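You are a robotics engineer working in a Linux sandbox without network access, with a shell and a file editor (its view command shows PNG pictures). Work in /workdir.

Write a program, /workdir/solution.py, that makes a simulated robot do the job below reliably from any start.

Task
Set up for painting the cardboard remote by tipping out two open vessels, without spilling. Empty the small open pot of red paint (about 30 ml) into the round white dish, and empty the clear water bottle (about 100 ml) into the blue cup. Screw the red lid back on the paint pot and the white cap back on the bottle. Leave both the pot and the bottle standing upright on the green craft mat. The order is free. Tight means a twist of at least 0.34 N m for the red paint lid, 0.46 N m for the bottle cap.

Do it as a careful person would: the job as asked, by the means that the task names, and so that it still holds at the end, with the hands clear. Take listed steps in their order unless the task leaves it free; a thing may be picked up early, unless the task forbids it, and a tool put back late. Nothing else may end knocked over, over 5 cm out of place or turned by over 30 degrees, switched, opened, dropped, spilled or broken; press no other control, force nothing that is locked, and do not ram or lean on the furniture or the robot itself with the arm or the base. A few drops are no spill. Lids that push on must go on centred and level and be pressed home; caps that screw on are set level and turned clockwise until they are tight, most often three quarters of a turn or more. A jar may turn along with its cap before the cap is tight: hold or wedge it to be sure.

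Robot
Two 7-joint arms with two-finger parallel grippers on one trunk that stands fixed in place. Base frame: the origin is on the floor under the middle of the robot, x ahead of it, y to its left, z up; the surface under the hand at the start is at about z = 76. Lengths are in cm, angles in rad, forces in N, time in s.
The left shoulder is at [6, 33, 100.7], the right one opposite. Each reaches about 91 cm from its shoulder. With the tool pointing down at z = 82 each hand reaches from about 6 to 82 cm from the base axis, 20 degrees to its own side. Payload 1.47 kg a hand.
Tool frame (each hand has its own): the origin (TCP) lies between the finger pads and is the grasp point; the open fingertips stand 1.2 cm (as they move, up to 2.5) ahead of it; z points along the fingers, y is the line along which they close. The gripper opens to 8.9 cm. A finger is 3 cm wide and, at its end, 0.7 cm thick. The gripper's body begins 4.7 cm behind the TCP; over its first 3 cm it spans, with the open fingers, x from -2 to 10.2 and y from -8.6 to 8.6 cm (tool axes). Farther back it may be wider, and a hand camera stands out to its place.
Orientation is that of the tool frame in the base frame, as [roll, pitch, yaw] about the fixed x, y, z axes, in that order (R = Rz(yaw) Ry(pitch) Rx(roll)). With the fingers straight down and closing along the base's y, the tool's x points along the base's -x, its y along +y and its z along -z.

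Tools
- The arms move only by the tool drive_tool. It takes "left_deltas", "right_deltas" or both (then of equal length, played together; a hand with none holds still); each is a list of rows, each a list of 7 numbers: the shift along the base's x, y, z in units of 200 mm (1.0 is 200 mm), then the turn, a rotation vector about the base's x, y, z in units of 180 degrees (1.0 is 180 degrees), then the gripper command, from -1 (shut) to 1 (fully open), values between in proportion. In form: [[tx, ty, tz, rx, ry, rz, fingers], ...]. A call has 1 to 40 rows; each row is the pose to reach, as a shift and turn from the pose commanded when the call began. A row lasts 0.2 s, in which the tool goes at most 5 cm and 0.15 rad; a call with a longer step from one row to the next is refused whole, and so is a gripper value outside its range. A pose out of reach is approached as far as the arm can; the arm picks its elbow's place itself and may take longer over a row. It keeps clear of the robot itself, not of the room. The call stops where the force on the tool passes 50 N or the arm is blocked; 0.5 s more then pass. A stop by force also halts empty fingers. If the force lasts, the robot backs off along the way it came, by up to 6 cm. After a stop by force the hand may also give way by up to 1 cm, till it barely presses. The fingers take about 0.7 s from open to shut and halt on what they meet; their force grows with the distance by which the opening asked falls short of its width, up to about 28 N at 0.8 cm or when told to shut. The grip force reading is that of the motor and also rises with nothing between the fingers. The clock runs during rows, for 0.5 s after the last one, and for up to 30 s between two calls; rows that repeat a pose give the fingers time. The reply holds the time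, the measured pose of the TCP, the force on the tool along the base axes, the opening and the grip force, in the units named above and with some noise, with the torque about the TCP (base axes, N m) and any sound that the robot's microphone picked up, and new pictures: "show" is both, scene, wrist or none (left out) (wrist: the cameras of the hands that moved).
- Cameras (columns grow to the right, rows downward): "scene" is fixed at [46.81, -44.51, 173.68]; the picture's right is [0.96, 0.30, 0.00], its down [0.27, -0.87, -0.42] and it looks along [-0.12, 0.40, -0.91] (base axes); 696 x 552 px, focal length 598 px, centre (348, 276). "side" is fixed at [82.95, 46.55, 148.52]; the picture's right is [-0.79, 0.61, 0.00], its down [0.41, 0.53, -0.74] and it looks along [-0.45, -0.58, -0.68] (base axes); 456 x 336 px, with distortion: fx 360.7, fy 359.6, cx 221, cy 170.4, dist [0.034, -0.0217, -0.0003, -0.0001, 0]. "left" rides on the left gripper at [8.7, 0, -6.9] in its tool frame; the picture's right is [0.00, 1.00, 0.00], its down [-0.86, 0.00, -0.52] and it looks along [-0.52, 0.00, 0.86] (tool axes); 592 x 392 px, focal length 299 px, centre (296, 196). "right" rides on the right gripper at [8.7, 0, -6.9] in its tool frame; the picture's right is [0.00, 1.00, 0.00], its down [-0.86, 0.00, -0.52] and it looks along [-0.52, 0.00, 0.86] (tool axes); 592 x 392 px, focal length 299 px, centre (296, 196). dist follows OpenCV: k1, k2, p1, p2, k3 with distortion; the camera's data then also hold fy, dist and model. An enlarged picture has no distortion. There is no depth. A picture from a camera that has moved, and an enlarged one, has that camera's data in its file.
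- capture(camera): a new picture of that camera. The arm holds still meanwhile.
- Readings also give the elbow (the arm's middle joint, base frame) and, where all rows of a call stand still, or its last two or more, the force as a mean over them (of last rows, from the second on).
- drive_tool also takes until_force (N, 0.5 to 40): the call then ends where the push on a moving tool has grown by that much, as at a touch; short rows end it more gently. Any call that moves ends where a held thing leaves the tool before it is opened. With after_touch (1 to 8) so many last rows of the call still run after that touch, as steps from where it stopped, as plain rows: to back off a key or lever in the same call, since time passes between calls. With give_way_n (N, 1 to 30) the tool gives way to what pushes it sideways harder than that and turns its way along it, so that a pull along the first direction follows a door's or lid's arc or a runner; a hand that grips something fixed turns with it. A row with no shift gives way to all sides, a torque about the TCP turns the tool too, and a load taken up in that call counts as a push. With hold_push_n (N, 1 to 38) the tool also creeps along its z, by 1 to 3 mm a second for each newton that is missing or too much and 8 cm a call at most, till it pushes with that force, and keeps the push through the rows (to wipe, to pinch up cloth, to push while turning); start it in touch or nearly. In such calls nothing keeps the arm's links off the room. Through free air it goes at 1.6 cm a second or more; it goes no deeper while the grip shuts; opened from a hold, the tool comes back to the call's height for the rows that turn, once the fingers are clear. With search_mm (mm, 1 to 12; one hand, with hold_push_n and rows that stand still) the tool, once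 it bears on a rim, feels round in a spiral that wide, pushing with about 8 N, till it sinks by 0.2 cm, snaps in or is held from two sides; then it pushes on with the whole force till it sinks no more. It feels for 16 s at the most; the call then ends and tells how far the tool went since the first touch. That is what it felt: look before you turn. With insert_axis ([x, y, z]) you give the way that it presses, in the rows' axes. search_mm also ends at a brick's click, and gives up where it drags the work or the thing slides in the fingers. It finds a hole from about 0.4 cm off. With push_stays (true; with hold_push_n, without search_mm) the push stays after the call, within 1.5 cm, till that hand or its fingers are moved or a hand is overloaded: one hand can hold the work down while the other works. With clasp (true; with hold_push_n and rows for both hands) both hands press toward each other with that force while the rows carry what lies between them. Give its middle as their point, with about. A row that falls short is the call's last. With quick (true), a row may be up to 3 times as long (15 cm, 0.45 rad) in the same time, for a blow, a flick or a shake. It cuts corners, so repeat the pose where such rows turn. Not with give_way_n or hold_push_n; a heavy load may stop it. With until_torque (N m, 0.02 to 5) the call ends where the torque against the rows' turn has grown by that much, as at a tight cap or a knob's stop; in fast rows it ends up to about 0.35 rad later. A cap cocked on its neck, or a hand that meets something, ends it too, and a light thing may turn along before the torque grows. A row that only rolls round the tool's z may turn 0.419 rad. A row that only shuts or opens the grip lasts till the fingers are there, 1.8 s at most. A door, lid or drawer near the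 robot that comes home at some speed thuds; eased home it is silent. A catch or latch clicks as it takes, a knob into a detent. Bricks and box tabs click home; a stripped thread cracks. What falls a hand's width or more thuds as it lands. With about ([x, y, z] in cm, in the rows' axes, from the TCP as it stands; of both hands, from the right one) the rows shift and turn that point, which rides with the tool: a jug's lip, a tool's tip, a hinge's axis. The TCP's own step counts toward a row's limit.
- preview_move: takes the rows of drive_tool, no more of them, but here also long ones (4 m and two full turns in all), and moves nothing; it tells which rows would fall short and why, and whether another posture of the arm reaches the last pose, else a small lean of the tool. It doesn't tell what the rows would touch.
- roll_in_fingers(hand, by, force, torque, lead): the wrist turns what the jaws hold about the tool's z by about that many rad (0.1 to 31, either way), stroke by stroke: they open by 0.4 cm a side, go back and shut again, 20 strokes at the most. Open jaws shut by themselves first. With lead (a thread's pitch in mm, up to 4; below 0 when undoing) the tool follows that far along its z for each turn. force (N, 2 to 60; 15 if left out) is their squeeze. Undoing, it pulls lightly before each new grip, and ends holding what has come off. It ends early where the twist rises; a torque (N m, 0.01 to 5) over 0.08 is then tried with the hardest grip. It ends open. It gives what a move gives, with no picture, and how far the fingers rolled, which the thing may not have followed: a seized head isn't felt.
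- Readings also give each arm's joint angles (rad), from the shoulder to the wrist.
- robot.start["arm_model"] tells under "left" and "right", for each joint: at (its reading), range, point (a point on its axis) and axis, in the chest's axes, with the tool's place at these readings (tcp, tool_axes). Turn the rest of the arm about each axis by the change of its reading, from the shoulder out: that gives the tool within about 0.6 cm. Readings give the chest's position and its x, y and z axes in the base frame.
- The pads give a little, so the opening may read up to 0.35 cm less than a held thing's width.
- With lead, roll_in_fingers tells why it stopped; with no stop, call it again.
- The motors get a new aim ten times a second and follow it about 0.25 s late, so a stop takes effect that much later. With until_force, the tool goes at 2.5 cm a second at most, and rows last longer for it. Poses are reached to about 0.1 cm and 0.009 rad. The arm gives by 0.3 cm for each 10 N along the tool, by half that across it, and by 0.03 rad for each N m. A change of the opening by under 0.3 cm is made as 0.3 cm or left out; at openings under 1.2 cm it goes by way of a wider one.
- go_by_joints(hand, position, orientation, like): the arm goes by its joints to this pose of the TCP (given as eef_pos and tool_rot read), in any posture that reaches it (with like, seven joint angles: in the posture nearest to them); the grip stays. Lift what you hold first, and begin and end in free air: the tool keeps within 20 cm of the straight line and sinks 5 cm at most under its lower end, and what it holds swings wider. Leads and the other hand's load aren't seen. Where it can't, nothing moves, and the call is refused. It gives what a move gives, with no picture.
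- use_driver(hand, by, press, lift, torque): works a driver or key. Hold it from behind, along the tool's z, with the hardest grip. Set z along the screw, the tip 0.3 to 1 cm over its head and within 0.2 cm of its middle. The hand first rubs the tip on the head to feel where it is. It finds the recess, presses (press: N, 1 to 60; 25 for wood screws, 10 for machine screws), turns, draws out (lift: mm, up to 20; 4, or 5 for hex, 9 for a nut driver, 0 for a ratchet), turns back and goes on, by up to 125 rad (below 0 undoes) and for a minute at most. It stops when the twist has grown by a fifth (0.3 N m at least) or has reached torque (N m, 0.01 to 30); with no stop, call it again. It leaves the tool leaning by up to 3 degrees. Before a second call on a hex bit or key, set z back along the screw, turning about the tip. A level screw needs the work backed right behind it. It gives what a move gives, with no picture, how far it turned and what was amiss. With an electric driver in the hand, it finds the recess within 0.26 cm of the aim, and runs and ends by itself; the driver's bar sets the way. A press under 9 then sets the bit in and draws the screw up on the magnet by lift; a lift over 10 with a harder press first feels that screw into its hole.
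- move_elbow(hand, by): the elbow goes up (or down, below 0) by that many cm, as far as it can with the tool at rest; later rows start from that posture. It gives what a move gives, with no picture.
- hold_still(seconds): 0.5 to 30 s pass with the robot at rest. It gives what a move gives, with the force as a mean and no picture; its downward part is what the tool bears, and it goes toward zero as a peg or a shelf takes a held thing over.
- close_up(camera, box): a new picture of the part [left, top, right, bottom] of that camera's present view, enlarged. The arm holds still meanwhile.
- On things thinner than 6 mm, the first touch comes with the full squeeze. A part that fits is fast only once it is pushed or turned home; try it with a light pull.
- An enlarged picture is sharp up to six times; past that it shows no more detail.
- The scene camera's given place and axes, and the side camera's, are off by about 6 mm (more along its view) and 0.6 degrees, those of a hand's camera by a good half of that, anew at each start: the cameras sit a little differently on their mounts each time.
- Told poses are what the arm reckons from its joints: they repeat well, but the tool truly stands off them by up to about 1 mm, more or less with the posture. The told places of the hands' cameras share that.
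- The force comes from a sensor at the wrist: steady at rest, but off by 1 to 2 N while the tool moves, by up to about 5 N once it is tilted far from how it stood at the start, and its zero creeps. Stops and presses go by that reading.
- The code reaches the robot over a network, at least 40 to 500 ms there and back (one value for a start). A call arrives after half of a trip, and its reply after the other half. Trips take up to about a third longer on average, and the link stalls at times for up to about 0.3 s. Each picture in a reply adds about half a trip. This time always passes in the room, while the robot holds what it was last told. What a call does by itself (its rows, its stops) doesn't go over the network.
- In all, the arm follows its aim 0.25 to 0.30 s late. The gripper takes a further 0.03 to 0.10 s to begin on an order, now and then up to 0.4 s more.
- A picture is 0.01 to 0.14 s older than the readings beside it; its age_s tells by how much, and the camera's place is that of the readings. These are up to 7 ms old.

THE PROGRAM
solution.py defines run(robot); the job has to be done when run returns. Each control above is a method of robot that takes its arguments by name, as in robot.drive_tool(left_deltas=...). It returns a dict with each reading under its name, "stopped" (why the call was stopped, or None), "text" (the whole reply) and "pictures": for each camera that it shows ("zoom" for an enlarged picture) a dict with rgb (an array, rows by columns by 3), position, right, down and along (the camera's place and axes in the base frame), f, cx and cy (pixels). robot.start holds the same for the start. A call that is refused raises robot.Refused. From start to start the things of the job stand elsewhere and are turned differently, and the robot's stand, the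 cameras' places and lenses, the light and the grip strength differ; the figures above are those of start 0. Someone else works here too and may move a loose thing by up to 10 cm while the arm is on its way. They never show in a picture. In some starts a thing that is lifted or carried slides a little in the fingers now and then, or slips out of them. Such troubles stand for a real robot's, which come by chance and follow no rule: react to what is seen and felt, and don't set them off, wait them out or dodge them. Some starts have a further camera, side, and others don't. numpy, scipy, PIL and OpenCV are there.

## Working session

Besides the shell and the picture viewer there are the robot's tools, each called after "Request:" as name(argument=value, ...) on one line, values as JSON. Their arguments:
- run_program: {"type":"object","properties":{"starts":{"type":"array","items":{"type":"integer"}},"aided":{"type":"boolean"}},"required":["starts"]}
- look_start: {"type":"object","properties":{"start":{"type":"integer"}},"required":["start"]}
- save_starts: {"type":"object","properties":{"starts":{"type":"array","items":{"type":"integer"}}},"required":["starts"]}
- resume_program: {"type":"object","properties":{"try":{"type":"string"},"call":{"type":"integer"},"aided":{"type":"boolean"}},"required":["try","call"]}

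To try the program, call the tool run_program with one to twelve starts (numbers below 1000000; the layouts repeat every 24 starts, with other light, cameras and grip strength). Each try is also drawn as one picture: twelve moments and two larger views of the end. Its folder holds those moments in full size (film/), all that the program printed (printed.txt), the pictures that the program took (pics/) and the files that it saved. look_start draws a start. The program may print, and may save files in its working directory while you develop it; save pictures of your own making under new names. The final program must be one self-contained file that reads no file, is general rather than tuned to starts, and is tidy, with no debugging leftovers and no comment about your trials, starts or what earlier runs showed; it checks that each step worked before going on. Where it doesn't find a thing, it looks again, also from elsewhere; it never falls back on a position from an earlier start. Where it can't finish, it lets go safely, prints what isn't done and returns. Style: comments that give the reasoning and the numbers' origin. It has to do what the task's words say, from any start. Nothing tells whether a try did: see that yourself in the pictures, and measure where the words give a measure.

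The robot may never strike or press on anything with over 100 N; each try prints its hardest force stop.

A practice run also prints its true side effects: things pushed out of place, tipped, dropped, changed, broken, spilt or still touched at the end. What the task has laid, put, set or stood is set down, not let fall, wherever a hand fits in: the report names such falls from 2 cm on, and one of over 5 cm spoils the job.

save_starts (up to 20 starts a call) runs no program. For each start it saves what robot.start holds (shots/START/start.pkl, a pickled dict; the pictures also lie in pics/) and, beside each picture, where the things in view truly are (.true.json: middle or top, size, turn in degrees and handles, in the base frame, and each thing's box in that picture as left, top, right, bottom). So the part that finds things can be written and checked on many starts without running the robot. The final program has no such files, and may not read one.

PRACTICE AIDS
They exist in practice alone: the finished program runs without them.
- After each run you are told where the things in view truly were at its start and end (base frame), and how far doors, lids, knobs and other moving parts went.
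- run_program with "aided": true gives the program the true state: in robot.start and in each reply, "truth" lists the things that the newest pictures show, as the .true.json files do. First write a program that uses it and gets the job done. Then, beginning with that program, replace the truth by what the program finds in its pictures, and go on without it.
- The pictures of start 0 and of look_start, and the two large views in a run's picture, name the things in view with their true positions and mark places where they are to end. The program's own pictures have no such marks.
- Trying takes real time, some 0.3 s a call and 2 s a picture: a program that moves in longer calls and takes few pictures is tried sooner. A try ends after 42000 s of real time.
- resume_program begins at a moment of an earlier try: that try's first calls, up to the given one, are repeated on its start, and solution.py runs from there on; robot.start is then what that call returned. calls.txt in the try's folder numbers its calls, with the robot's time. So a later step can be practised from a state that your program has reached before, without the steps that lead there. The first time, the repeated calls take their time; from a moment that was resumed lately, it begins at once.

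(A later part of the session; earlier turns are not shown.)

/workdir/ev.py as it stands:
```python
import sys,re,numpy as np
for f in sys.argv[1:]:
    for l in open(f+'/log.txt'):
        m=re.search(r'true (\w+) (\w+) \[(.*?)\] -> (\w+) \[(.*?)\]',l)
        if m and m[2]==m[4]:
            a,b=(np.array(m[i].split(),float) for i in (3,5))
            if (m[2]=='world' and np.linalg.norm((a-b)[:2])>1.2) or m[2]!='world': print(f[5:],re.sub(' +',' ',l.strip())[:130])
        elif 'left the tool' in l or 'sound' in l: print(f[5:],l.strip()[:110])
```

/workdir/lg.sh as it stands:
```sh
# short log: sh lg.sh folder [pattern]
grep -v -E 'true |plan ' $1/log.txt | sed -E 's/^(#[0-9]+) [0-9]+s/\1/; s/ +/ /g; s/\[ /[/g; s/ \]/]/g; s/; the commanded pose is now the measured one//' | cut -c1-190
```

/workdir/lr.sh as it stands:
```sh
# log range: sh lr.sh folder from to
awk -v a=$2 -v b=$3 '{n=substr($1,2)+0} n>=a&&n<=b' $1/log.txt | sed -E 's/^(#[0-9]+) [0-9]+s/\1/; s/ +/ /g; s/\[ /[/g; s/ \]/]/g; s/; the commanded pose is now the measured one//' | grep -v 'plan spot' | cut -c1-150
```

Request:
run_program(starts=[8,11,12,13,14,15,16,17,18,19,20,21], aided=true)

```text
start 8: the program ran to its end; ended at 144 s after 70 calls; force stops 0; side effects: red paint tipped; picture: runs/024_start8/film.png
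truly, at the start (base frame, cm): red paint pot middle [47.7, 16.3, 78.7], turned -152.0 degrees; mixing dish middle [38.0, -7.8, 77.5], turned -139.0 degrees; green craft mat top [63.3, -4.7, 76.3], turned -93.0 degrees; water bottle middle [27.6, -41.5, 84.4], turned 79.0 degrees; brush water cup middle [27.3, -24.1, 80.3], turned 109.0 degrees; green craft mat middle [63.3, -4.7, 76.1], turned -94.0 degrees; red paint lid middle [31.5, 11.7, 76.6], turned -93.0 degrees; card offcut middle [58.5, 16.9, 76.5], turned 37.0 degrees; bottle cap middle [52.7, -29.3, 76.8], turned -93.0 degrees; card offcut middle [62.6, 16.4, 76.5], turned -23.0 degrees; open glue tube middle [52.2, -54.7, 76.3], turned 156.0 degrees; card offcut middle [57.6, 21.1, 76.5], turned -68.0 degrees; scrap tray middle [61.9, 18.9, 77.5], turned -93.0 degrees; card offcut middle [60.7, 20.1, 76.5], turned -113.0 degrees; cover panel middle [57.6, -49.5, 76.1], turned -71.0 degrees; remote shell middle [60.2, -49.2, 77.7], turned -71.0 degrees
truly, at the end (base frame, cm): red paint pot middle [59.5, 4.6, 78.8], turned -147.0 degrees; mixing dish middle [38.0, -7.8, 77.5], turned -139.0 degrees; green craft mat top [63.3, -4.7, 76.3], turned -93.0 degrees; water bottle middle [27.6, -41.5, 84.4], turned 79.0 degrees; brush water cup middle [27.3, -24.1, 80.3], turned 109.0 degrees; green craft mat middle [63.3, -4.7, 76.1], turned -94.0 degrees; card offcut middle [58.5, 16.9, 76.5], turned 37.0 degrees; card offcut middle [62.6, 16.4, 76.5], turned -23.0 degrees; scrap tray middle [61.9, 18.9, 77.5], turned -93.0 degrees; card offcut middle [60.7, 20.1, 76.5], turned -113.0 degrees; card offcut middle [57.6, 21.1, 76.5], turned -68.0 degrees; card offcut middle [65.7, 18.2, 76.5], turned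 122.0 degrees; card offcut middle [64.2, 21.2, 76.5], turned 7.0 degrees; pencil middle [77.6, 0.6, 76.4], turned -91.0 degrees; sanding block middle [76.4, 19.2, 77.5], turned -88.0 degrees; red paint lid middle [31.5, 11.7, 76.6], turned -93.0 degrees

start 11: the program ran to its end; ended at 170 s after 70 calls; force stops 0; side effects: red paint tipped; picture: runs/024_start11/film.png
truly, at the start (base frame, cm): red paint pot middle [40.6, 19.4, 78.7], turned 0.0 degrees; mixing dish middle [43.3, 0.3, 77.5], turned 6.0 degrees; green craft mat top [61.6, -7.9, 76.3], turned -96.0 degrees; water bottle middle [39.5, -51.4, 84.4], turned 10.0 degrees; brush water cup middle [26.8, -11.7, 80.3], turned 20.0 degrees; bottle cap middle [49.7, -31.8, 76.8], turned -96.0 degrees; remote shell middle [56.0, -52.1, 77.7], turned -74.0 degrees; card offcut middle [57.9, 14.0, 76.5], turned 34.0 degrees; cover panel middle [53.5, -52.3, 76.1], turned -75.0 degrees; red paint lid middle [30.7, 10.3, 76.6], turned -96.0 degrees; open glue tube middle [47.7, -57.2, 76.3], turned 153.0 degrees; card offcut middle [57.2, 18.2, 76.5], turned -71.0 degrees; scrap tray middle [61.4, 15.8, 77.5], turned -96.0 degrees; card offcut middle [62.0, 13.3, 76.5], turned -26.0 degrees; card offcut middle [60.3, 17.1, 76.5], turned -116.0 degrees; card offcut middle [63.8, 17.9, 76.5], turned 4.0 degrees
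truly, at the end (base frame, cm): red paint pot middle [55.2, 2.8, 78.8], turned 21.0 degrees; mixing dish middle [43.3, 0.3, 77.5], turned 6.0 degrees; green craft mat top [61.6, -7.9, 76.3], turned -96.0 degrees; water bottle middle [39.5, -51.4, 84.4], turned 10.0 degrees; brush water cup middle [26.8, -11.7, 80.3], turned 20.0 degrees; card offcut middle [57.9, 14.0, 76.5], turned 34.0 degrees; card offcut middle [62.0, 13.3, 76.5], turned -26.0 degrees; scrap tray middle [61.4, 15.8, 77.5], turned -96.0 degrees; card offcut middle [57.2, 18.2, 76.5], turned -71.0 degrees; card offcut middle [60.3, 17.1, 76.5], turned -116.0 degrees; green craft mat middle [61.6, -7.9, 76.1], turned -97.0 degrees; card offcut middle [63.8, 17.9, 76.5], turned 4.0 degrees; red paint lid middle [30.7, 10.3, 76.6], turned -96.0 degrees; sanding block middle [75.9, 15.3, 77.5], turned -91.0 degrees; pencil middle [76.1, -3.3, 76.4], turned -94.0 degrees; bottle cap middle [49.7, -31.8, 76.8], turned -96.0 degrees

start 12: the program ran to its end; ended at 751 s after 350 calls; force stops 0; side effects: none; picture: runs/024_start12/film.png
truly, at the start (base frame, cm): red paint pot middle [42.4, 28.6, 78.7], turned 91.0 degrees; mixing dish middle [32.4, 31.5, 77.5], turned 86.0 degrees; green craft mat top [62.4, 8.2, 76.3], turned -87.0 degrees; water bottle middle [37.0, -15.4, 84.4], turned -75.0 degrees; brush water cup middle [33.2, -3.6, 80.3], turned -62.0 degrees; red paint lid middle [29.0, 21.2, 76.6], turned -87.0 degrees; card offcut middle [53.9, 33.2, 76.5], turned -62.0 degrees; card offcut middle [55.3, 29.2, 76.5], turned 43.0 degrees; bottle cap middle [54.4, -17.3, 76.8], turned -87.0 degrees; card offcut middle [57.2, 32.6, 76.5], turned -107.0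 degrees; scrap tray middle [58.5, 31.5, 77.5], turned -87.0 degrees; card offcut middle [59.4, 29.2, 76.5], turned -17.0 degrees; card offcut middle [60.5, 34.0, 76.5], turned 13.0 degrees; card offcut middle [62.3, 31.2, 76.5], turned 128.0 degrees
truly, at the end (base frame, cm): red paint pot middle [59.9, 19.8, 79.0], turned -50.0 degrees; mixing dish middle [32.4, 31.5, 77.5], turned 86.0 degrees; green craft mat top [62.4, 8.2, 76.3], turned -87.0 degrees; water bottle middle [57.0, -1.3, 84.7], turned 123.0 degrees; brush water cup middle [33.2, -3.6, 80.3], turned -62.0 degrees; red paint lid middle [59.9, 19.8, 81.5], turned 27.0 degrees; card offcut middle [53.9, 33.2, 76.5], turned -62.0 degrees; bottle cap middle [57.0, -1.3, 92.7], turned 164.0 degrees; card offcut middle [55.3, 29.2, 76.5], turned 43.0 degrees; card offcut middle [57.2, 32.6, 76.5], turned -107.0 degrees; scrap tray middle [58.5, 31.5, 77.5], turned -87.0 degrees; card offcut middle [59.4, 29.2, 76.5], turned -17.0 degrees; open glue tube middle [56.4, -42.7, 76.3], turned 162.0 degrees; card offcut middle [60.5, 34.0, 76.5], turned 13.0 degrees
truly, parts that move: desk fan vanes turns from 0 (shut) to 180 (open) degrees: 0 at the start, 0 to 0 on the way, 0 at the end; glue timer dial turns from 0 (shut) to 355 (open) degrees: 0 at the start, 0 to 0 on the way, 0 at the end

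start 13: the program ran to its end; ended at 141 s after 70 calls; force stops 0; side effects: red paint tipped; picture: runs/024_start13/film.png
truly, at the start (base frame, cm): red paint pot middle [26.4, 29.3, 78.7], turned 115.0 degrees; mixing dish middle [37.5, 18.6, 77.5], turned 97.0 degrees; green craft mat top [58.7, 2.5, 76.3], turned 91.0 degrees; water bottle middle [36.3, 0.6, 84.4], turned -107.0 degrees; brush water cup middle [26.4, -4.3, 80.3], turned -88.0 degrees; red paint lid middle [27.3, 16.9, 76.6], turned -83.0 degrees; card offcut middle [51.5, 30.4, 76.5], turned -58.0 degrees; card offcut middle [53.1, 26.5, 76.5], turned 47.0 degrees; card offcut middle [54.8, 30.0, 76.5], turned -103.0 degrees; bottle cap middle [55.0, -20.0, 76.8], turned -83.0 degrees; green craft mat middle [58.7, 2.5, 76.1], turned 90.0 degrees; scrap tray middle [56.1, 29.0, 77.5], turned -83.0 degrees; card offcut middle [57.2, 26.7, 76.5], turned -13.0 degrees; card offcut middle [58.0, 31.6, 76.5], turned 17.0 degrees; card offcut middle [59.9, 28.9, 76.5], turned 132.0 degrees
truly, at the end (base frame, cm): red paint pot middle [51.7, 12.2, 78.8], turned -139.0 degrees; mixing dish middle [37.5, 18.6, 77.5], turned 97.0 degrees; green craft mat top [58.7, 2.5, 76.3], turned 91.0 degrees; water bottle middle [36.3, 0.6, 84.4], turned -107.0 degrees; brush water cup middle [26.4, -4.3, 80.3], turned -88.0 degrees; card offcut middle [53.1, 26.5, 76.5], turned 47.0 degrees; green craft mat middle [58.7, 2.5, 76.1], turned 90.0 degrees; scrap tray middle [56.1, 29.0, 77.5], turned -83.0 degrees; card offcut middle [51.5, 30.4, 76.5], turned -58.0 degrees; card offcut middle [58.0, 31.6, 76.5], turned 17.0 degrees; pencil middle [74.6, 13.6, 76.4], turned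 -81.0 degrees; red paint lid middle [27.3, 16.9, 76.6], turned -83.0 degrees; sanding block middle [70.4, 31.7, 77.5], turned -78.0 degrees; ruler middle [78.5, 10.0, 76.1], turned -84.0 degrees; eraser middle [76.0, -1.9, 76.6], turned -75.0 degrees; bottle cap middle [55.0, -20.0, 76.8], turned -83.0 degrees

start 14: the program ran to its end; ended at 1112 s after 449 calls; force stops 0; side effects: shell tipped; red paint tipped; shell was pushed out of place; picture: runs/024_start14/film.png
truly, at the start (base frame, cm): red paint pot middle [46.0, 17.0, 78.7], turned -48.0 degrees; mixing dish middle [31.0, 4.1, 77.5], turned -17.0 degrees; green craft mat top [62.8, -5.3, 76.3], turned -97.0 degrees; water bottle middle [34.1, -37.3, 84.4], turned 36.0 degrees; brush water cup middle [28.5, -10.0, 80.3], turned 82.0 degrees; bottle cap middle [50.3, -29.0, 76.8], turned -97.0 degrees; red paint lid middle [32.3, 13.5, 76.6], turned -97.0 degrees; remote shell middle [56.2, -49.4, 77.7], turned -75.0 degrees; cover panel middle [53.6, -49.5, 76.1], turned -76.0 degrees
truly, at the end (base frame, cm): red paint pot middle [51.8, 8.9, 78.5], turned 13.0 degrees; mixing dish middle [31.0, 4.1, 77.5], turned -17.0 degrees; green craft mat top [62.8, -5.3, 76.3], turned -97.0 degrees; water bottle middle [54.9, -15.4, 84.7], turned -131.0 degrees; brush water cup middle [28.5, -10.0, 80.3], turned 82.0 degrees; bottle cap middle [54.9, -15.4, 92.7], turned 131.0 degrees; red paint lid middle [32.3, 13.5, 76.6], turned -97.0 degrees
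truly, parts that move: glue timer dial turns from 0 (shut) to 355 (open) degrees: 0 at the start, 0 to 0 on the way, 0 at the end

start 15: the program ran to its end; ended at 764 s after 372 calls; force stops 0; side effects: none; picture: runs/024_start15/film.png
truly, at the start (base frame, cm): red paint pot middle [29.8, 29.9, 78.7], turned -126.0 degrees; mixing dish middle [39.3, 3.0, 77.5], turned 98.0 degrees; green craft mat top [60.1, 0.9, 76.3], turned -74.0 degrees; water bottle middle [44.4, -35.2, 84.4], turned -180.0 degrees; brush water cup middle [40.7, -10.1, 80.3], turned -98.0 degrees; red paint lid middle [28.4, 17.0, 76.6], turned -83.0 degrees; bottle cap middle [56.1, -19.9, 76.8], turned -83.0 degrees
truly, at the end (base frame, cm): red paint pot middle [63.2, 13.1, 79.0], turned -118.0 degrees; mixing dish middle [39.3, 3.0, 77.5], turned 98.0 degrees; green craft mat top [60.1, 0.9, 76.3], turned -74.0 degrees; water bottle middle [66.7, -8.1, 84.7], turned 51.0 degrees; brush water cup middle [40.7, -10.1, 80.3], turned -98.0 degrees; card offcut middle [52.6, 30.5, 76.5], turned -58.0 degrees; card offcut middle [54.2, 26.6, 76.5], turned 47.0 degrees; bottle cap middle [66.7, -8.1, 92.7], turned -19.0 degrees; card offcut middle [55.9, 30.1, 76.5], turned -103.0 degrees; scrap tray middle [57.2, 29.1, 77.5], turned -83.0 degrees; card offcut middle [58.3, 26.8, 76.5], turned -13.0 degrees; card offcut middle [59.1, 31.7, 76.5], turned 17.0 degrees; card offcut middle [61.0, 29.0, 76.5], turned 132.0 degrees

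start 16: the program crashed; ended at 105 s after 42 calls; force stops 0; side effects: red paint/cap is still touched; picture: runs/024_start16/film.png
truly, at the start (base frame, cm): red paint pot middle [38.3, 21.7, 78.7], turned -110.0 degrees; mixing dish middle [42.0, -3.9, 77.5], turned -175.0 degrees; green craft mat top [65.6, -7.9, 76.3], turned -96.0 degrees; water bottle middle [45.6, -29.3, 84.4], turned 165.0 degrees; brush water cup middle [38.6, -17.1, 80.3], turned -146.0 degrees; red paint lid middle [34.7, 10.2, 76.6], turned -96.0 degrees; bottle cap middle [53.8, -31.8, 76.8], turned -96.0 degrees
truly, at the end (base frame, cm): red paint pot middle [38.3, 21.7, 78.7], turned -110.0 degrees; mixing dish middle [42.0, -3.9, 77.5], turned -175.0 degrees; green craft mat top [65.6, -7.9, 76.3], turned -96.0 degrees; water bottle middle [45.6, -29.3, 84.4], turned 165.0 degrees; brush water cup middle [38.6, -17.1, 80.3], turned -146.0 degrees; red paint lid middle [39.2, 8.8, 103.6], turned 144.0 degrees; card offcut middle [61.9, 14.0, 76.5], turned 34.0 degrees; card offcut middle [61.2, 18.2, 76.5], turned -71.0 degrees; card offcut middle [64.3, 17.1, 76.5], turned -116.0 degrees; scrap tray middle [65.4, 15.8, 77.5], turned -96.0 degrees; card offcut middle [66.0, 13.3, 76.5], turned -26.0 degrees; card offcut middle [67.8, 17.9, 76.5], turned 4.0 degrees; card offcut middle [69.1, 14.9, 76.5], turned 119.0 degrees; green craft mat middle [65.6, -7.9, 76.1], turned -97.0 degrees
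Traceback (most recent call last):
  File "solution.py", line 1561, in run
    try: job.take_from_above(h,CAPS[v.cap],v.cap); job.turn_over(h)
                                                   ~~~~~~~~~~~~~^^^
  File "solution.py", line 1281, in turn_over
    taker.grasp(CAPS[name])
    ~~~~~~~~~~~^^^^^^^^^^^^
  File "solution.py", line 555, in grasp
    raise Trouble(f'the {self.name} hand shut to {self.gap} cm, not on the {load.name}')
<run_path>.Trouble: the right hand shut to 0.0 cm, not on the lid

During handling of the above exception, another exception occurred:

Traceback (most recent call last):
  File "solution.py", line 1562, in run
    except Trouble as t: print('TROUBLE',t); job.clear_hands()
                                             ~~~~~~~~~~~~~~~^^
  File "solution.py", line 1207, in clear_hands
    self.deliver(hand, Planner(hand, self.scene).delivery(self.scene.foot(load.name))[1])
    ~~~~~~~~~~~~^^^^^^^^^^^^^^^^^^^^^^^^^^^^^^^^^^^^^^^^^^^^^^^^^^^^^^^^^^^^^^^^^^^^^^^^^
  File "solution.py", line 1534, in g
    r=f(self,*a,**k); show(self,r,*a); return r
  File "solution.py", line 1211, in deliver
    hand.drive(*path[:-2], step=2, turn=0.08)
    ~~~~~~~~~~^^^^^^^^^^^^^^^^^^^^^^^^^^^^^^^
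  File "solution.py", line 511, in drive
    if self._play(np.array(path[first:first + 36]), options):
       ~~~~~~~~~~^^^^^^^^^^^^^^^^^^^^^^^^^^^^^^^^^^^^^^^^^^^
  File "solution.py", line 1546, in _play
    try: return _pl(self,*a)
                ~~~^^^^^^^^^
  File "solution.py", line 543, in _play
    raise Trouble(f'the {self.name} hand did not get through: {stopped or "it fell short"}')
<run_path>.Trouble: the left hand did not get through: it fell short

start 17: the program ran to its end; ended at 646 s after 326 calls; force stops 1, the hardest at 57 N; side effects: none; picture: runs/024_start17/film.png
truly, at the start (base frame, cm): red paint pot middle [52.5, 27.9, 78.7], turned 136.0 degrees; mixing dish middle [49.0, 14.3, 77.5], turned 177.0 degrees; green craft mat top [69.9, 3.7, 76.3], turned -92.0 degrees; water bottle middle [38.8, -5.1, 84.4], turned 95.0 degrees; brush water cup middle [50.8, -5.2, 80.3], turned 117.0 degrees; red paint lid middle [37.8, 19.5, 76.6], turned -92.0 degrees; card offcut middle [63.7, 29.3, 76.5], turned -67.0 degrees; card offcut middle [64.7, 25.2, 76.5], turned 38.0 degrees; card offcut middle [66.9, 28.5, 76.5], turned -112.0 degrees; scrap tray middle [68.1, 27.2, 77.5], turned -92.0 degrees; card offcut middle [68.8, 24.8, 76.5], turned -22.0 degrees; card offcut middle [70.3, 29.6, 76.5], turned 8.0 degrees
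truly, at the end (base frame, cm): red paint pot middle [63.3, 8.7, 79.0], turned 78.0 degrees; mixing dish middle [49.0, 14.2, 77.5], turned 178.0 degrees; green craft mat top [69.9, 3.7, 76.3], turned -92.0 degrees; water bottle middle [63.5, -7.2, 84.7], turned 14.0 degrees; brush water cup middle [50.8, -5.2, 80.3], turned 117.0 degrees; bottle cap middle [63.5, -7.2, 92.7], turned 154.0 degrees

start 18: the program ran to its end; ended at 596 s after 277 calls; force stops 0; side effects: none; picture: runs/024_start18/film.png
truly, at the start (base frame, cm): red paint pot middle [46.7, 28.0, 78.7], turned 126.0 degrees; mixing dish middle [48.6, -11.3, 77.5], turned 7.0 degrees; green craft mat top [65.4, -1.8, 76.3], turned -92.0 degrees; water bottle middle [44.2, -35.7, 84.4], turned 49.0 degrees; brush water cup middle [36.3, -16.1, 80.3], turned 79.0 degrees; red paint lid middle [33.4, 14.3, 76.6], turned -92.0 degrees; card offcut middle [60.3, 19.8, 76.5], turned 38.0 degrees; card offcut middle [59.3, 23.9, 76.5], turned -67.0 degrees; green craft mat middle [65.4, -1.8, 76.1], turned -93.0 degrees; card offcut middle [64.4, 19.4, 76.5], turned -22.0 degrees; scrap tray middle [63.6, 21.8, 77.5], turned -92.0 degrees; card offcut middle [62.5, 23.0, 76.5], turned -112.0 degrees
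truly, at the end (base frame, cm): red paint pot middle [59.4, 6.2, 79.0], turned 68.0 degrees; mixing dish middle [48.6, -11.3, 77.5], turned 7.0 degrees; green craft mat top [65.4, -1.7, 76.3], turned -92.0 degrees; water bottle middle [58.8, -7.9, 84.7], turned -28.0 degrees; brush water cup middle [36.3, -16.1, 80.3], turned 79.0 degrees; bottle cap middle [58.8, -7.9, 92.7], turned 162.0 degrees; card offcut middle [59.3, 23.9, 76.5], turned -67.0 degrees
truly, parts that move: glue timer dial turns from 0 (shut) to 355 (open) degrees: 0 at the start, 0 to 0 on the way, 0 at the end

start 19: the program ran to its end; ended at 609 s after 275 calls; force stops 0; side effects: none; picture: runs/024_start19/film.png
truly, at the start (base frame, cm): red paint pot middle [32.2, 27.7, 78.7], turned 178.0 degrees; mixing dish middle [45.5, 28.8, 77.5], turned -63.0 degrees; green craft mat top [58.6, 0.5, 76.3], turned 102.0 degrees; water bottle middle [39.4, -22.7, 84.4], turned 172.0 degrees; brush water cup middle [35.1, -8.8, 80.3], turned 54.0 degrees; red paint lid middle [30.9, 19.3, 76.6], turned -88.0 degrees; bottle cap middle [55.2, -20.0, 76.8], turned -88.0 degrees; card offcut middle [57.4, 26.5, 76.5], turned 42.0 degrees; card offcut middle [56.2, 30.6, 76.5], turned -63.0 degrees; scrap tray middle [60.7, 28.7, 77.5], turned -88.0 degrees; card offcut middle [59.4, 29.9, 76.5], turned -108.0 degrees; card offcut middle [61.5, 26.4, 76.5], turned -18.0 degrees
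truly, at the end (base frame, cm): red paint pot middle [50.4, 11.0, 79.0], turned 108.0 degrees; mixing dish middle [45.7, 28.7, 77.5], turned -66.0 degrees; green craft mat top [58.6, 0.5, 76.3], turned 102.0 degrees; water bottle middle [56.2, -4.1, 84.7], turned 71.0 degrees; brush water cup middle [35.1, -8.8, 80.3], turned 54.0 degrees; bottle cap middle [56.2, -4.1, 92.7], turned 157.0 degrees; red paint lid middle [50.4, 11.0, 81.5], turned 77.0 degrees; card offcut middle [56.2, 30.6, 76.5], turned -63.0 degrees; card offcut middle [57.4, 26.5, 76.5], turned 42.0 degrees; card offcut middle [59.4, 29.9, 76.5], turned -108.0 degrees; scrap tray middle [60.7, 28.7, 77.5], turned -88.0 degrees; open glue tube middle [56.5, -45.4, 76.3], turned 160.0 degrees

start 20: the program ran to its end; ended at 659 s after 314 calls; force stops 0; side effects: none; picture: runs/024_start20/film.png
truly, at the start (base frame, cm): red paint pot middle [45.1, 26.3, 78.7], turned -95.0 degrees; mixing dish middle [26.2, -4.3, 77.5], turned -19.0 degrees; green craft mat top [53.4, 2.9, 76.3], turned 8.0 degrees; water bottle middle [41.3, -15.2, 84.4], turned 164.0 degrees; brush water cup middle [28.1, -18.0, 80.3], turned -89.0 degrees; red paint lid middle [29.1, 16.7, 76.6], turned -90.0 degrees; card offcut middle [55.8, 23.0, 76.5], turned 40.0 degrees; green craft mat middle [53.4, 2.9, 76.1], turned 7.0 degrees; card offcut middle [54.8, 27.1, 76.5], turned -65.0 degrees; scrap tray middle [59.2, 25.1, 77.5], turned -90.0 degrees; card offcut middle [58.0, 26.3, 76.5], turned -110.0 degrees; card offcut middle [59.9, 22.7, 76.5], turned -20.0 degrees; bottle cap middle [52.0, -23.4, 76.8], turned -90.0 degrees; card offcut middle [61.4, 27.5, 76.5], turned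 10.0 degrees; card offcut middle [63.0, 24.6, 76.5], turned 125.0 degrees
truly, at the end (base frame, cm): red paint pot middle [46.7, 10.6, 79.0], turned 99.0 degrees; mixing dish middle [26.2, -4.3, 77.5], turned -19.0 degrees; green craft mat top [53.4, 2.9, 76.3], turned 8.0 degrees; water bottle middle [42.5, -3.6, 84.7], turned 134.0 degrees; brush water cup middle [28.1, -18.0, 80.3], turned -89.0 degrees; bottle cap middle [42.5, -3.6, 92.7], turned -34.0 degrees; red paint lid middle [46.7, 10.6, 81.5], turned 45.0 degrees; card offcut middle [54.8, 27.1, 76.5], turned -65.0 degrees; card offcut middle [55.8, 23.0, 76.5], turned 40.0 degrees; card offcut middle [58.0, 26.3, 76.5], turned -110.0 degrees; scrap tray middle [59.2, 25.1, 77.5], turned -90.0 degrees; remote shell middle [60.2, -43.0, 77.7], turned -69.0 degrees; open glue tube middle [52.4, -48.8, 76.3], turned 158.0 degrees

start 21: the program ran to its end; ended at 827 s after 383 calls; force stops 0; side effects: mixing dish was pushed out of place; picture: runs/024_start21/film.png
truly, at the start (base frame, cm): red paint pot middle [55.8, 25.1, 78.7], turned 49.0 degrees; mixing dish middle [38.0, 3.9, 77.5], turned 174.0 degrees; green craft mat top [70.4, -2.9, 76.3], turned -95.0 degrees; water bottle middle [32.9, -44.0, 84.4], turned 149.0 degrees; brush water cup middle [39.1, -19.2, 80.3], turned -13.0 degrees; red paint lid middle [39.3, 14.9, 76.6], turned -95.0 degrees; card offcut middle [66.5, 18.9, 76.5], turned 35.0 degrees; bottle cap middle [58.7, -27.0, 76.8], turned -95.0 degrees; card offcut middle [65.7, 23.1, 76.5], turned -70.0 degrees
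truly, at the end (base frame, cm): red paint pot middle [63.9, 5.2, 79.0], turned -6.0 degrees; mixing dish middle [35.0, 0.0, 77.5], turned -148.0 degrees; green craft mat top [70.4, -2.9, 76.3], turned -95.0 degrees; water bottle middle [63.3, -12.4, 84.7], turned 70.0 degrees; brush water cup middle [39.1, -19.2, 80.3], turned -13.0 degrees; bottle cap middle [63.3, -12.4, 92.7], turned -12.0 degrees
```

```bash
cd /workdir; for s in 8 11 13; do echo == $s; sh lg.sh runs/024_start$s | tail -n 18 | cut -c1-170 | uniq | head -12; done; echo == 16; sh lr.sh runs/024_start16 0 50
```

```text
== 8
#62 Looking again: the left hand did not get through: it fell short.
#63 SHORT [0.69 1.07 -0.29 0.43 0.01 2.08 -0.56] [56.33 3.61 95.86] [53.49 5.29 112. -1.05 2.06 0.] ['left hand out of reach, approached as far as the arm can: row 1 (row
#63 Looking again: the left hand did not get through: it fell short.
#64 SHORT [0.69 1.07 -0.29 0.43 0.01 2.09 -0.56] [56.25 3.76 96.27] [53.48 5.27 112. -1.05 2.06 0.] ['left hand out of reach, approached as far as the arm can: row 1 (row
#64 Looking again: the left hand did not get through: it fell short.
#65 SHORT [0.69 1.06 -0.29 0.42 0.01 2.1 -0.56] [56.16 3.8 96.59] [53.53 5.35 112. -1.05 2.06 0.] ['left hand out of reach, approached as far as the arm can: row 1 (row 1
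#65 Looking again: the left hand did not get through: it fell short.
#66 SHORT [0.68 1.06 -0.29 0.41 0.01 2.1 -0.56] [56.15 3.81 96.81] [53.52 5.34 112. -1.05 2.06 0.] ['left hand out of reach, approached as far as the arm can: row 1 (row 
#66 Looking again: the left hand did not get through: it fell short.
#67 SHORT [0.68 1.06 -0.29 0.41 0.01 2.11 -0.56] [56.01 3.87 97.05] [53.52 5.34 112. -1.05 2.06 0.] ['left hand out of reach, approached as far as the arm can: row 1 (row
#67 Looking again: the left hand did not get through: it fell short.
#68 SHORT [0.68 1.07 -0.29 0.38 0. 2.13 -0.56] [55.93 3.93 97.51] [53.51 5.32 112. -1.05 2.06 0.] ['left hand out of reach, approached as far as the arm can: row 1 (row 1
== 11
#62 Looking again: the left hand did not get through: it fell short.
#63 SHORT [0.74 0.97 -0.34 0.33 -0.05 2.24 -0.75] [53.38 4.11 105.38] [52.93 4.34 112. -1.22 2.06 -0.] ['left hand out of reach, approached as far as the arm can: row 2 (
#63 Looking again: the left hand did not get through: it fell short.
#64 SHORT [0.79 0.9 -0.41 0.48 -0.02 2.17 -0.76] [53.24 4.19 105.38] [52.95 4.37 112. -1.22 2.06 -0.] ['left hand out of reach, approached as far as the arm can: row 2 (r
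#64 Looking again: the left hand did not get through: it fell short.
#65 SHORT [0.77 0.93 -0.4 0.4 -0.02 2.21 -0.76] [53.16 4.3 105.79] [52.95 4.37 112. -1.22 2.06 -0.] ['left hand out of reach, approached as far as the arm can: row 2 (row
#65 Looking again: the left hand did not get through: it fell short.
#66 SHORT [0.79 0.89 -0.44 0.47 0.01 2.18 -0.77] [53.03 4.3 106.05] [52.98 4.41 112. -1.22 2.06 -0.] ['left hand out of reach, approached as far as the arm can: row 2 (ro
#66 Looking again: the left hand did not get through: it fell short.
#67 SHORT [0.79 0.91 -0.44 0.44 0. 2.2 -0.78] [53. 4.39 106.23] [52.94 4.35 112. -1.22 2.06 -0.] ['left hand out of reach, approached as far as the arm can: row 2 (row 2:
#67 Looking again: the left hand did not get through: it fell short.
#68 SHORT [0.78 0.92 -0.43 0.41 0. 2.22 -0.78] [52.92 4.43 106.32] [52.97 4.41 112. -1.22 2.06 -0.] ['left hand out of reach, approached as far as the arm can: row 2 (row
== 13
#62 Looking again: the left hand did not get through: it fell short.
#63 SHORT [3.06 -0.94 -1.63 0.92 -1.05 2.39 -0.07] [51.85 13.38 107.51] [51.89 13.35 112. -0.96 2.06 0.] ['left hand out of reach, approached as far as the arm can: row 2
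#63 Looking again: the left hand did not get through: it fell short.
#64 SHORT [3.06 -0.93 -1.62 0.91 -1.04 2.39 -0.06] [51.85 13.39 107.74] [51.85 13.38 112. -0.96 2.06 0.] ['left hand out of reach, approached as far as the arm can: row 2
#64 Looking again: the left hand did not get through: it fell short.
#65 SHORT [3.05 -0.95 -1.58 0.92 -1.08 2.41 -0.05] [51.84 13.56 107.74] [51.85 13.39 112. -0.96 2.06 0.] ['left hand out of reach, approached as far as the arm can: row 2
#65 Looking again: the left hand did not get through: it fell short.
#66 SHORT [3.06 -0.95 -1.59 0.91 -1.08 2.42 -0.06] [51.81 13.65 107.73] [51.84 13.56 112. -0.96 2.06 0.] ['left hand out of reach, approached as far as the arm can: row 2
#66 Looking again: the left hand did not get through: it fell short.
#67 SHORT [3.06 -0.95 -1.58 0.9 -1.08 2.42 -0.06] [51.78 13.63 108.13] [51.81 13.65 112. -0.96 2.06 0.] ['left hand out of reach, approached as far as the arm can: row 2 
#67 Looking again: the left hand did not get through: it fell short.
#68 SHORT [3.06 -0.9 -1.67 0.91 -1.01 2.38 -0.09] [51.82 13.77 108.21] [51.78 13.63 112. -0.96 2.06 0.] ['left hand out of reach, approached as far as the arm can: row 2 
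== 16
#0 mode 16 flip
#18 survey cup 0.0 bottle 0.3 lid 0.1 dish 0.2 pot 0.3 cap 0.1 mat area 655 real 98
#18 plan top 0.95 [34.76 10.24 83.5 -1.05 1.57 0.]
#24 wanted lid 0.82 2.54 0.82
#27 sight lid [34.77 10.17 76.] [35.02 10.15 76.] [34.41 9.96 76.] 0.94 0.95 0.87 0.89
#30 true lid world [34.7 10.2 76.6] -> left [0.1 0.12 1.95] tilt 0 yaw -95.00
#31 true lid left [0.1 0.12 1.95] -> world [34.8 10.2 76.6] tilt 0 yaw -95.00
#33 true lid world [34.8 10.2 76.6] -> left [0.17 -0.06 1.95] tilt 0 yaw -95.00
#34 in hand lid [-0.4 -0.24 0.8] 0.92
#35 true lid left [0.17 -0.06 1.95] -> left [0.09 -0.02 1.31] tilt 1 yaw -99.00
#36 true lid left [0.09 -0.02 1.31] -> left [0.04 -0.02 0.97] tilt 55 yaw 165.00
#41 true lid left [0.04 -0.02 0.97] -> right [0.02 -0.02 2.84] tilt 91 yaw -180.00
#41 TROUBLE the right hand shut to 0.0 cm, not on the lid
#42 true lid right [0.02 -0.02 2.84] -> left [0.01 0. 0.41] tilt 5 yaw 144.00
#42 SHORT [0.58 -0.27 0.02 2.13 0.07 1.24 -0.95] [39.2 8.84 104.01] [38.28 9.17 101.97 -1.57 1.57 0.] ["left joints allow a turn about the tool's z of
```

```bash
cd /workdir && for s in 12 14; do echo == $s; sh lg.sh runs/024_start$s | grep -v -E 'in hand|depth|twists|wanted|sight|snug' | cut -c1-150; done
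```

```text
== 12
#0 mode 12 fall
#18 survey dish 0.2 bottle 0.1 lid 0.1 cup 0.2 cap 0.3 pot 0.1 mat area 656 real 87
#51 lighter 0.50
#52 red 0.03
#56 SHORT [0.69 1.36 -0.52 0.38 0.96 1.14 -1.02] [67.92 18.9 85.54] [67.96 18.96 82. 1.4 2.06 0.] ['right hand out of reach, approached as far as the 
#56 Looking again: the right hand did not get through: it fell short.
#77 survey pot 0.3 lid 0.0 cap 0.3 bottle 0.2 cup 0.2 dish 0.1 mat area 656 real 1632
#187 lighter 0.97
#193 Looking again: TEST DROP.
#229 lying bottle 0.79 [55.2 -28.4 79.2] 0.00
#229 survey pot 0.1 cup 0.1 dish 0.3 cap 0.2 mat area 656 real 3027
#229 stand up right 0.95 0.00
#235 lying bottle 0.66 [54.6 -27.8 79.2] 4.00
#242 STOP stopped in row 32 (right hand): the held thing left the tool
#242 Looking again: the bottle slipped out of the right hand.
#260 survey pot 0.1 cup 0.1 dish 0.2 bottle 0.2 cap 0.3 mat area 656 real 3254
#350 survey pot 0.1 cup 0.2 bottle 0.1 dish 0.1 mat area 656 real 3687
#350 undone [] {'drive_tool': 2907, 'go_by_joints': 221, 'capture': 118, 'hold_still': 116, 'close_up': 18} cpu 278
== 14
#0 mode 14 fall
#18 survey lid 0.3 cup 0.2 bottle 0.6 cap 0.2 dish 0.3 pot 0.2 mat area 671 real 81
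#51 lighter 0.83
#52 red 0.12
#58 Looking again: TEST DROP.
#93 lying pot 1.05 [55.6 -54. 78.6] 12.00
#93 survey lid 0.2 bottle 0.5 cup 0.1 cap 0.3 dish 0.2 mat area 671 real 1609
#93 stand up right -7.05 -30.00
#93 Looking again: the fallen pot is out of reach.
#125 lying pot 1.02 [54. -47.6 78.6] 12.00
#125 survey lid 0.3 bottle 0.5 cup 0.1 cap 0.3 dish 0.1 mat area 671 real 1882
#156 lighter 0.73
#162 Looking again: TEST DROP.
#198 lying pot 1.01 [54. -47.6 78.6] 12.00
#198 lying bottle 0.98 [64.4 -0. 79.5] 348.00
#198 survey lid 0.3 cup 0.2 cap 0.3 dish 0.2 mat area 671 real 2905
#198 stand up right 0.95 10.00
#204 lying bottle 0.85 [64.4 0.2 79.5] 350.00
#211 STOP stopped in row 9 (right hand): the held thing left the tool
#211 heard: thud
#211 Looking again: the bottle slipped out of the right hand.
#246 lying pot 0.48 [52. 8.4 78.6] 264.00
#246 lying bottle 1.03 [53.2 -42. 79.2] 288.00
#246 survey lid 0.3 cup 0.2 cap 0.3 dish 0.1 mat area 671 real 3462
#246 Looking again: the pot was not found.
#278 lying pot 0.44 [83.2 -50.8 78.6] 252.00
#278 lying bottle 1.01 [53.2 -42. 79.2] 288.00
#278 survey lid 0.3 cup 0.1 cap 0.3 dish 0.2 mat area 671 real 3903
#278 Looking again: the pot was not found.
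#310 lying pot 0.44 [83.2 -50.8 78.6] 252.00
#310 lying bottle 1.04 [53.2 -42. 79.2] 288.00
#310 survey lid 0.3 cup 0.1 cap 0.2 dish 0.2 mat area 671 real 4355
#310 stand up right 0.94 0.00
#316 lying bottle 0.80 [52.6 -41.2 79.2] 292.00
#385 Looking again: the pot was not found.
#417 lying pot 0.51 [81.6 -50.4 78.6] 252.00
#417 survey lid 0.2 cup 0.1 bottle 0.5 dish 0.2 mat area 671 real 5112
#417 Looking again: the pot was not found.
#449 lying pot 0.45 [83.2 -50.8 78.6] 252.00
#449 survey lid 0.3 bottle 0.5 cup 0.1 dish 0.2 mat area 671 real 5421
#449 undone ['the pot is not closed tight', 'the pot is not upright on the mat'] {'drive_tool': 3479, 'go_by_joints': 310, 'capture': 180, 'hold_still
```

```bash
cd /workdir && grep SHORT runs/024_start16/log.txt | cut -c1-700; echo; sh lr.sh runs/024_start12 229 243 | cut -c1-130; echo; sh lr.sh runs/024_start14 198 212| cut -c1-130;  sh lr.sh runs/024_start14 310 330| cut -c1-130; sed -n '236,243p' runs/024_start12/calls.txt | cut -c1-150
```

```text
#42 258s    SHORT [ 0.58 -0.27  0.02  2.13  0.07  1.24 -0.95] [ 39.2    8.84 104.01] [ 38.28   9.17 101.97  -1.57   1.57   0.  ] ["left joints allow a turn about the tool's z of: [2.269, -4.887]"]

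#229 lying bottle 0.79 [55.2 -28.4 79.2] 0.00
#229 survey pot 0.1 cup 0.1 dish 0.3 cap 0.2 mat area 656 real 3027
#229 stand up right 0.95 0.00
#235 lying bottle 0.66 [54.6 -27.8 79.2] 4.00
#238 true bottle world [54.5 -27.9 79.2] -> right [0.33 -0. 0.77] tilt 90 yaw 94.00
#242 true bottle right [0.33 -0. 0.77] -> world [54.5 -4. 85.] tilt 14 yaw -157.00
#242 STOP stopped in row 32 (right hand): the held thing left the tool
#242 Looking again: the bottle slipped out of the right hand.
#243 true bottle world [54.5 -4. 85.] -> world [53.2 -6. 84.8] tilt 2 yaw -156.00

#198 lying pot 1.01 [54. -47.6 78.6] 12.00
#198 lying bottle 0.98 [64.4 -0. 79.5] 348.00
#198 survey lid 0.3 cup 0.2 cap 0.3 dish 0.2 mat area 671 real 2905
#198 stand up right 0.95 10.00
#204 lying bottle 0.85 [64.4 0.2 79.5] 350.00
#207 true bottle world [63.8 0. 79.5] -> right [-0.26 0.06 0.82] tilt 91 yaw 78.00
#211 true bottle right [-0.26 0.06 0.82] -> world [52.2 -41.6 79.2] tilt 93 yaw -158.00
#211 STOP stopped in row 9 (right hand): the held thing left the tool
#211 heard: thud
#211 Looking again: the bottle slipped out of the right hand.
#212 true bottle world [52.2 -41.6 79.2] -> world [52.8 -41.2 79.2] tilt 90 yaw -160.00
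#310 lying pot 0.44 [83.2 -50.8 78.6] 252.00
#310 lying bottle 1.04 [53.2 -42. 79.2] 288.00
#310 survey lid 0.3 cup 0.1 cap 0.2 dish 0.2 mat area 671 real 4355
#310 stand up right 0.94 0.00
#316 lying bottle 0.80 [52.6 -41.2 79.2] 292.00
#319 true bottle world [52.8 -41.2 79.2] -> right [0.46 0.1 0.67] tilt 91 yaw -157.00
#320 true bottle right [0.46 0.1 0.67] -> right [0.62 0.03 0.11] tilt 92 yaw -156.00
#323 true bottle right [0.62 0.03 0.11] -> right [0.33 -0.03 -0.33] tilt 1 yaw -45.00
#325 true bottle right [0.33 -0.03 -0.33] -> world [55.1 -15.4 84.7] tilt 0 yaw -45.00
#328 plan delivered at z 101.31 to [55.2 -14.99 84.38 1.57 0.14 0.]
#328 plan top 0.95 [50.48 -29.17 83.6 1.05 1.57 0.]
236 538.0 s drive_tool
237 541.7 s drive_tool
238 543.5 s drive_tool
239 547.8 s drive_tool
240 550.8 s go_by_joints
241 552.3 s drive_tool
242 559.8 s drive_tool
243 561.1 s drive_tool
```

```bash
cd /workdir && for s in 15 17 18 19 20 21; do echo == $s; sh lg.sh runs/024_start$s | grep -v -E 'in hand|depth|twists|wanted|sight|snug|lighter|red |survey' | cut -c1-130; done; python ev.py runs/024_start17 runs/024_start19 runs/024_start21 | cut -c1-150 | head -30
```

```text
== 15
#0 mode 15 flip
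#133 SLID
#263 SLID
#372 undone [] {'drive_tool': 2746, 'go_by_joints': 183, 'capture': 78, 'close_up': 30, 'hold_still': 108} cpu 66
== 17
#0 mode 17 moved
#18 TEST SHIFT pot [52.05 28.15] [55.95 36.35]
#23 changed pot True dish 0.4 lid 0.5 cap 0.2 bottle 0.3 cup 0.3 pot 0.6
#37 TEST SHIFT dish [48.79 14.64] [46.04 8.67]
#43 changed dish True dish 0.3 lid 0.4 cap 0.2 bottle 0.3 cup 0.3 pot 10.6
#72 TEST SHIFT lid [37.82 19.95] [35.25 15.06]
#78 changed lid True dish 0.3 lid 1.0 cap 0.2 bottle 0.3 cup 0.3 pot 0.4
#94 TEST SHIFT pot [63.2 8.8] [66.64 11.7]
#100 changed pot True dish 0.3 lid 30.0 cap 0.2 bottle 0.3 cup 0.3 pot 0.6
#143 TEST SHIFT bottle [38.52 -4.95] [35.32 -11.62]
#148 changed bottle True dish 0.3 cap 0.2 bottle 0.3 cup 0.3 pot 0.2
#162 TEST SHIFT cup [50.61 -4.96] [51.87 -1.12]
#168 changed cup True dish 0.4 cap 0.2 bottle 9.0 cup 0.6 pot 0.3
#195 The bottle was tipped twice, but it is not certain that it is empty.
#202 TEST SHIFT cap [59.64 -20.94] [54.67 -21.4]
#208 changed cap True dish 0.4 cap 0.3 bottle 0.8 cup 0.6 pot 0.4
#224 TEST SHIFT bottle [63.18 -6.51] [71.15 -11.72]
#226 SHORT [0.35 1.01 -0.17 0.4 0.14 1.73 0.77] [70.44 -11.62 100.28] [71.17 -11.74 100.4 -0.04 1.57 0.] ['right hand out of reach
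#226 Looking again: the right hand did not get through: it fell short.
#227 STOP stopped in row 18 (right hand): the force on the tool passed its limit at 57 N (the readings are from after the stop)
#227 Looking again: the right hand did not get through: stopped in row 18 (right hand): the force on the tool passed its limit at 
#264 TEST SHIFT bottle [63.28 -7.17] [64.23 -0.84]
#270 changed bottle True pot 0.4 cap 20.4 cup 0.3 bottle 0.2 dish 0.4
#326 undone [] {'drive_tool': 2792, 'go_by_joints': 119, 'capture': 109, 'hold_still': 118, 'close_up': 20} cpu 71
== 18
#0 mode 18 moved
#18 TEST SHIFT pot [46.5 28.25] [48.45 22.15]
#23 Looking again: the pot is not where it was.
#79 TEST SHIFT lid [33.36 14.66] [38.12 17.78]
#85 changed lid True lid 0.4 cup 0.3 dish 0.3 cap 0.2 bottle 0.3 pot 0.3
#101 TEST SHIFT pot [59.27 6.42] [52.47 -0.67]
#107 changed pot True lid 24.6 cup 0.3 dish 0.3 cap 0.2 bottle 0.3 pot 0.7
#150 TEST SHIFT bottle [44.46 -35.54] [39.55 -41.69]
#155 changed bottle True cup 0.4 dish 0.4 cap 0.2 bottle 0.5 pot 0.2
#195 TEST SHIFT cap [55.29 -26.22] [59.78 -21.04]
#201 changed cap True cup 0.4 dish 0.5 cap 0.3 bottle 0.4 pot 0.4
#217 TEST SHIFT bottle [59.18 -7.96] [61.69 -13.28]
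#223 changed bottle True cup 0.4 dish 0.5 cap 14.5 bottle 0.3 pot 0.4
#277 undone [] {'drive_tool': 2343, 'go_by_joints': 123, 'capture': 149, 'hold_still': 100, 'close_up': 21} cpu 63
== 19
#0 mode 19 moved
#18 TEST SHIFT pot [31.88 27.81] [35.35 30.32]
#23 changed pot True lid 0.2 bottle 0.4 pot 0.4 cup 0.3 cap 0.2 dish 0.1
#37 TEST SHIFT dish [45.37 28.74] [44.24 22.63]
#43 changed dish True lid 0.1 bottle 0.5 pot 11.3 cup 0.2 cap 0.2 dish 0.1
#65 SLID
#72 TEST SHIFT lid [30.78 19.36] [35.96 24.45]
#78 changed lid True lid 0.1 bottle 0.5 pot 0.4 cup 0.2 cap 0.3 dish 0.1
#94 TEST SHIFT pot [50.53 10.67] [54.76 7.99]
#100 changed pot True lid 26.6 bottle 0.5 pot 0.1 cup 0.2 cap 0.3 dish 0.1
#143 TEST SHIFT bottle [39.31 -23.22] [39.6 -30.35]
#148 changed bottle True bottle 0.5 pot 0.1 cup 0.2 cap 0.3 dish 0.1
#162 TEST SHIFT cup [35.02 -8.98] [41.37 -11.18]
#168 changed cup True bottle 3.3 pot 0.1 cup 0.2 cap 0.3 dish 0.1
#193 TEST SHIFT cap [55.19 -20.28] [46.15 -19.11]
#199 changed cap True bottle 0.5 pot 0.1 cup 0.2 cap 0.1 dish 0.1
#215 TEST SHIFT bottle [55.99 -4.67] [60.25 -6.82]
#221 changed bottle True bottle 0.2 pot 0.2 cup 0.3 cap 14.2 dish 0.1
#275 undone [] {'drive_tool': 2516, 'go_by_joints': 142, 'capture': 184, 'hold_still': 110, 'close_up': 25} cpu 60
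== 20
#0 mode 20 moved
#18 TEST SHIFT pot [44.86 26.63] [39.2 26.14]
#23 changed pot True bottle 0.3 lid 0.2 cup 0.3 cap 0.2 pot 1.5 dish 0.3
#65 TEST SHIFT lid [29.23 16.86] [34.89 19.97]
#71 changed lid True bottle 0.4 lid 0.2 cup 0.4 cap 0.2 pot 1.3 dish 0.4
#87 TEST SHIFT pot [45.67 9.55] [49.4 12.23]
#93 changed pot True bottle 0.5 lid 20.6 cup 0.5 cap 0.3 pot 0.1 dish 0.5
#134 TEST SHIFT bottle [41.23 -15.69] [38.75 -8.25]
#139 changed bottle True bottle 0.6 cup 0.5 cap 0.4 pot 0.0 dish 0.5
#178 TEST SHIFT cap [51.92 -23.75] [56.98 -20.9]
#184 changed cap True bottle 0.8 cup 0.4 cap 0.8 pot 0.3 dish 0.5
#200 TEST SHIFT bottle [43.24 -3.96] [46.72 -6.51]
#206 changed bottle True bottle 0.7 cup 0.4 cap 17.9 pot 0.2 dish 0.5
#217 SLID
#217 Looking again: the cap has slid in the right hand.
#254 TEST SHIFT bottle [42.66 -3.68] [51.54 -3.37]
#260 changed bottle True pot 0.1 cup 0.1 cap 19.9 bottle 0.6 dish 0.1
#314 undone [] {'drive_tool': 2585, 'go_by_joints': 124, 'capture': 174, 'hold_still': 106, 'close_up': 35} cpu 70
== 21
#0 mode 21 moved
#18 TEST SHIFT pot [55.47 24.62] [51.53 16.88]
#23 changed pot True dish 0.4 cup 0.5 lid 0.5 pot 0.6 bottle 0.5 cap 0.2
#37 TEST SHIFT dish [37.69 3.59] [37.88 -6.16]
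#43 changed dish True dish 0.3 cup 0.5 lid 0.6 pot 25.5 bottle 0.5 cap 0.2
#71 TEST SHIFT lid [38.79 14.62] [38.75 9.43]
#77 changed lid True dish 0.3 cup 0.5 lid 0.7 pot 0.1 bottle 0.5 cap 0.2
#93 TEST SHIFT pot [63.87 4.94] [65.51 -4.03]
#99 changed pot True dish 0.3 cup 0.4 lid 32.7 pot 0.1 bottle 0.5 cap 0.2
#110 SLID
#110 Looking again: the lid has slid in the left hand.
#147 TEST SHIFT pot [63.63 5.06] [56.57 11.74]
#153 changed pot True pot 0.1 cup 0.5 lid 18.5 dish 0.5 bottle 0.5 cap 0.3
#197 TEST SHIFT bottle [32.8 -44.5] [32.01 -51.1]
#202 changed bottle True pot 0.2 cup 0.5 dish 0.5 bottle 0.1 cap 0.3
#216 TEST SHIFT cup [38.76 -19.49] [45.4 -19.47]
#222 changed cup True pot 0.4 cup 0.4 dish 0.5 bottle 17.4 cap 0.3
#247 TEST SHIFT cap [58.46 -27.14] [52.98 -28.05]
#253 changed cap True pot 0.5 cup 0.6 dish 0.5 bottle 0.4 cap 0.1
#269 TEST SHIFT bottle [63.09 -12.75] [64.61 -6.35]
#275 changed bottle True pot 0.4 cup 0.6 dish 0.5 bottle 0.4 cap 21.4
#286 SLID
#286 Looking again: the cap has slid in the right hand.
#323 TEST SHIFT bottle [62.99 -12.56] [65.24 -4.15]
#329 changed bottle True pot 0.3 cup 0.6 dish 0.5 cap 24.0 bottle 0.4
#383 undone [] {'drive_tool': 2937, 'go_by_joints': 162, 'capture': 237, 'hold_still': 100, 'close_up': 42} cpu 87
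024_start17 #197 2519s true bottle right [ 0.22 -0.04 0.2 ] -> right [-0.22 -0.01 -0.53] tilt 2 yaw 105.00
024_start17 #227 2671s true bottle world [63.3 -7.3 84.7] -> world [63.7 -9.2 84.9] tilt 13 yaw 96.00
024_start17 #228 2698s true bottle world [63.7 -9.2 84.9] -> world [63.3 -7.2 84.7] tilt 0 yaw 100.00
024_start17 #229 2705s true cap right [0.01 0.09 1.78] -> right [0. 0.03 2.63] tilt 0 yaw -90.00
024_start17 #301 3107s true bottle left [1.39 0.03 0.8 ] -> left [1.3 0.04 0.56] tilt 1 yaw 16.00
024_start19 #54 611s true pot left [ 0.04 -0.03 0.19] -> left [-0.21 -0.04 0.27] tilt 65 yaw -86.00
024_start19 #59 1408s true pot left [-0.21 -0.04 0.27] -> left [-0.26 -0.03 -0.33] tilt 33 yaw -152.00
024_start19 #60 1424s true pot left [-0.26 -0.03 -0.33] -> left [-0.62 0.02 -0.75] tilt 7 yaw -175.00
024_start21 #38 195s true dish world [38. 3.9 77.5] -> world [35. 0. 77.5] tilt 0 yaw -148.00
024_start21 #94 1604s true lid left [-0.05 -0.03 1.86] -> left [ 0.01 -0.01 2.32] tilt 0 yaw -87.00
024_start21 #283 3020s true cap right [0.08 0.05 1.77] -> right [-0.01 -0.05 1.38] tilt 0 yaw 127.00
```

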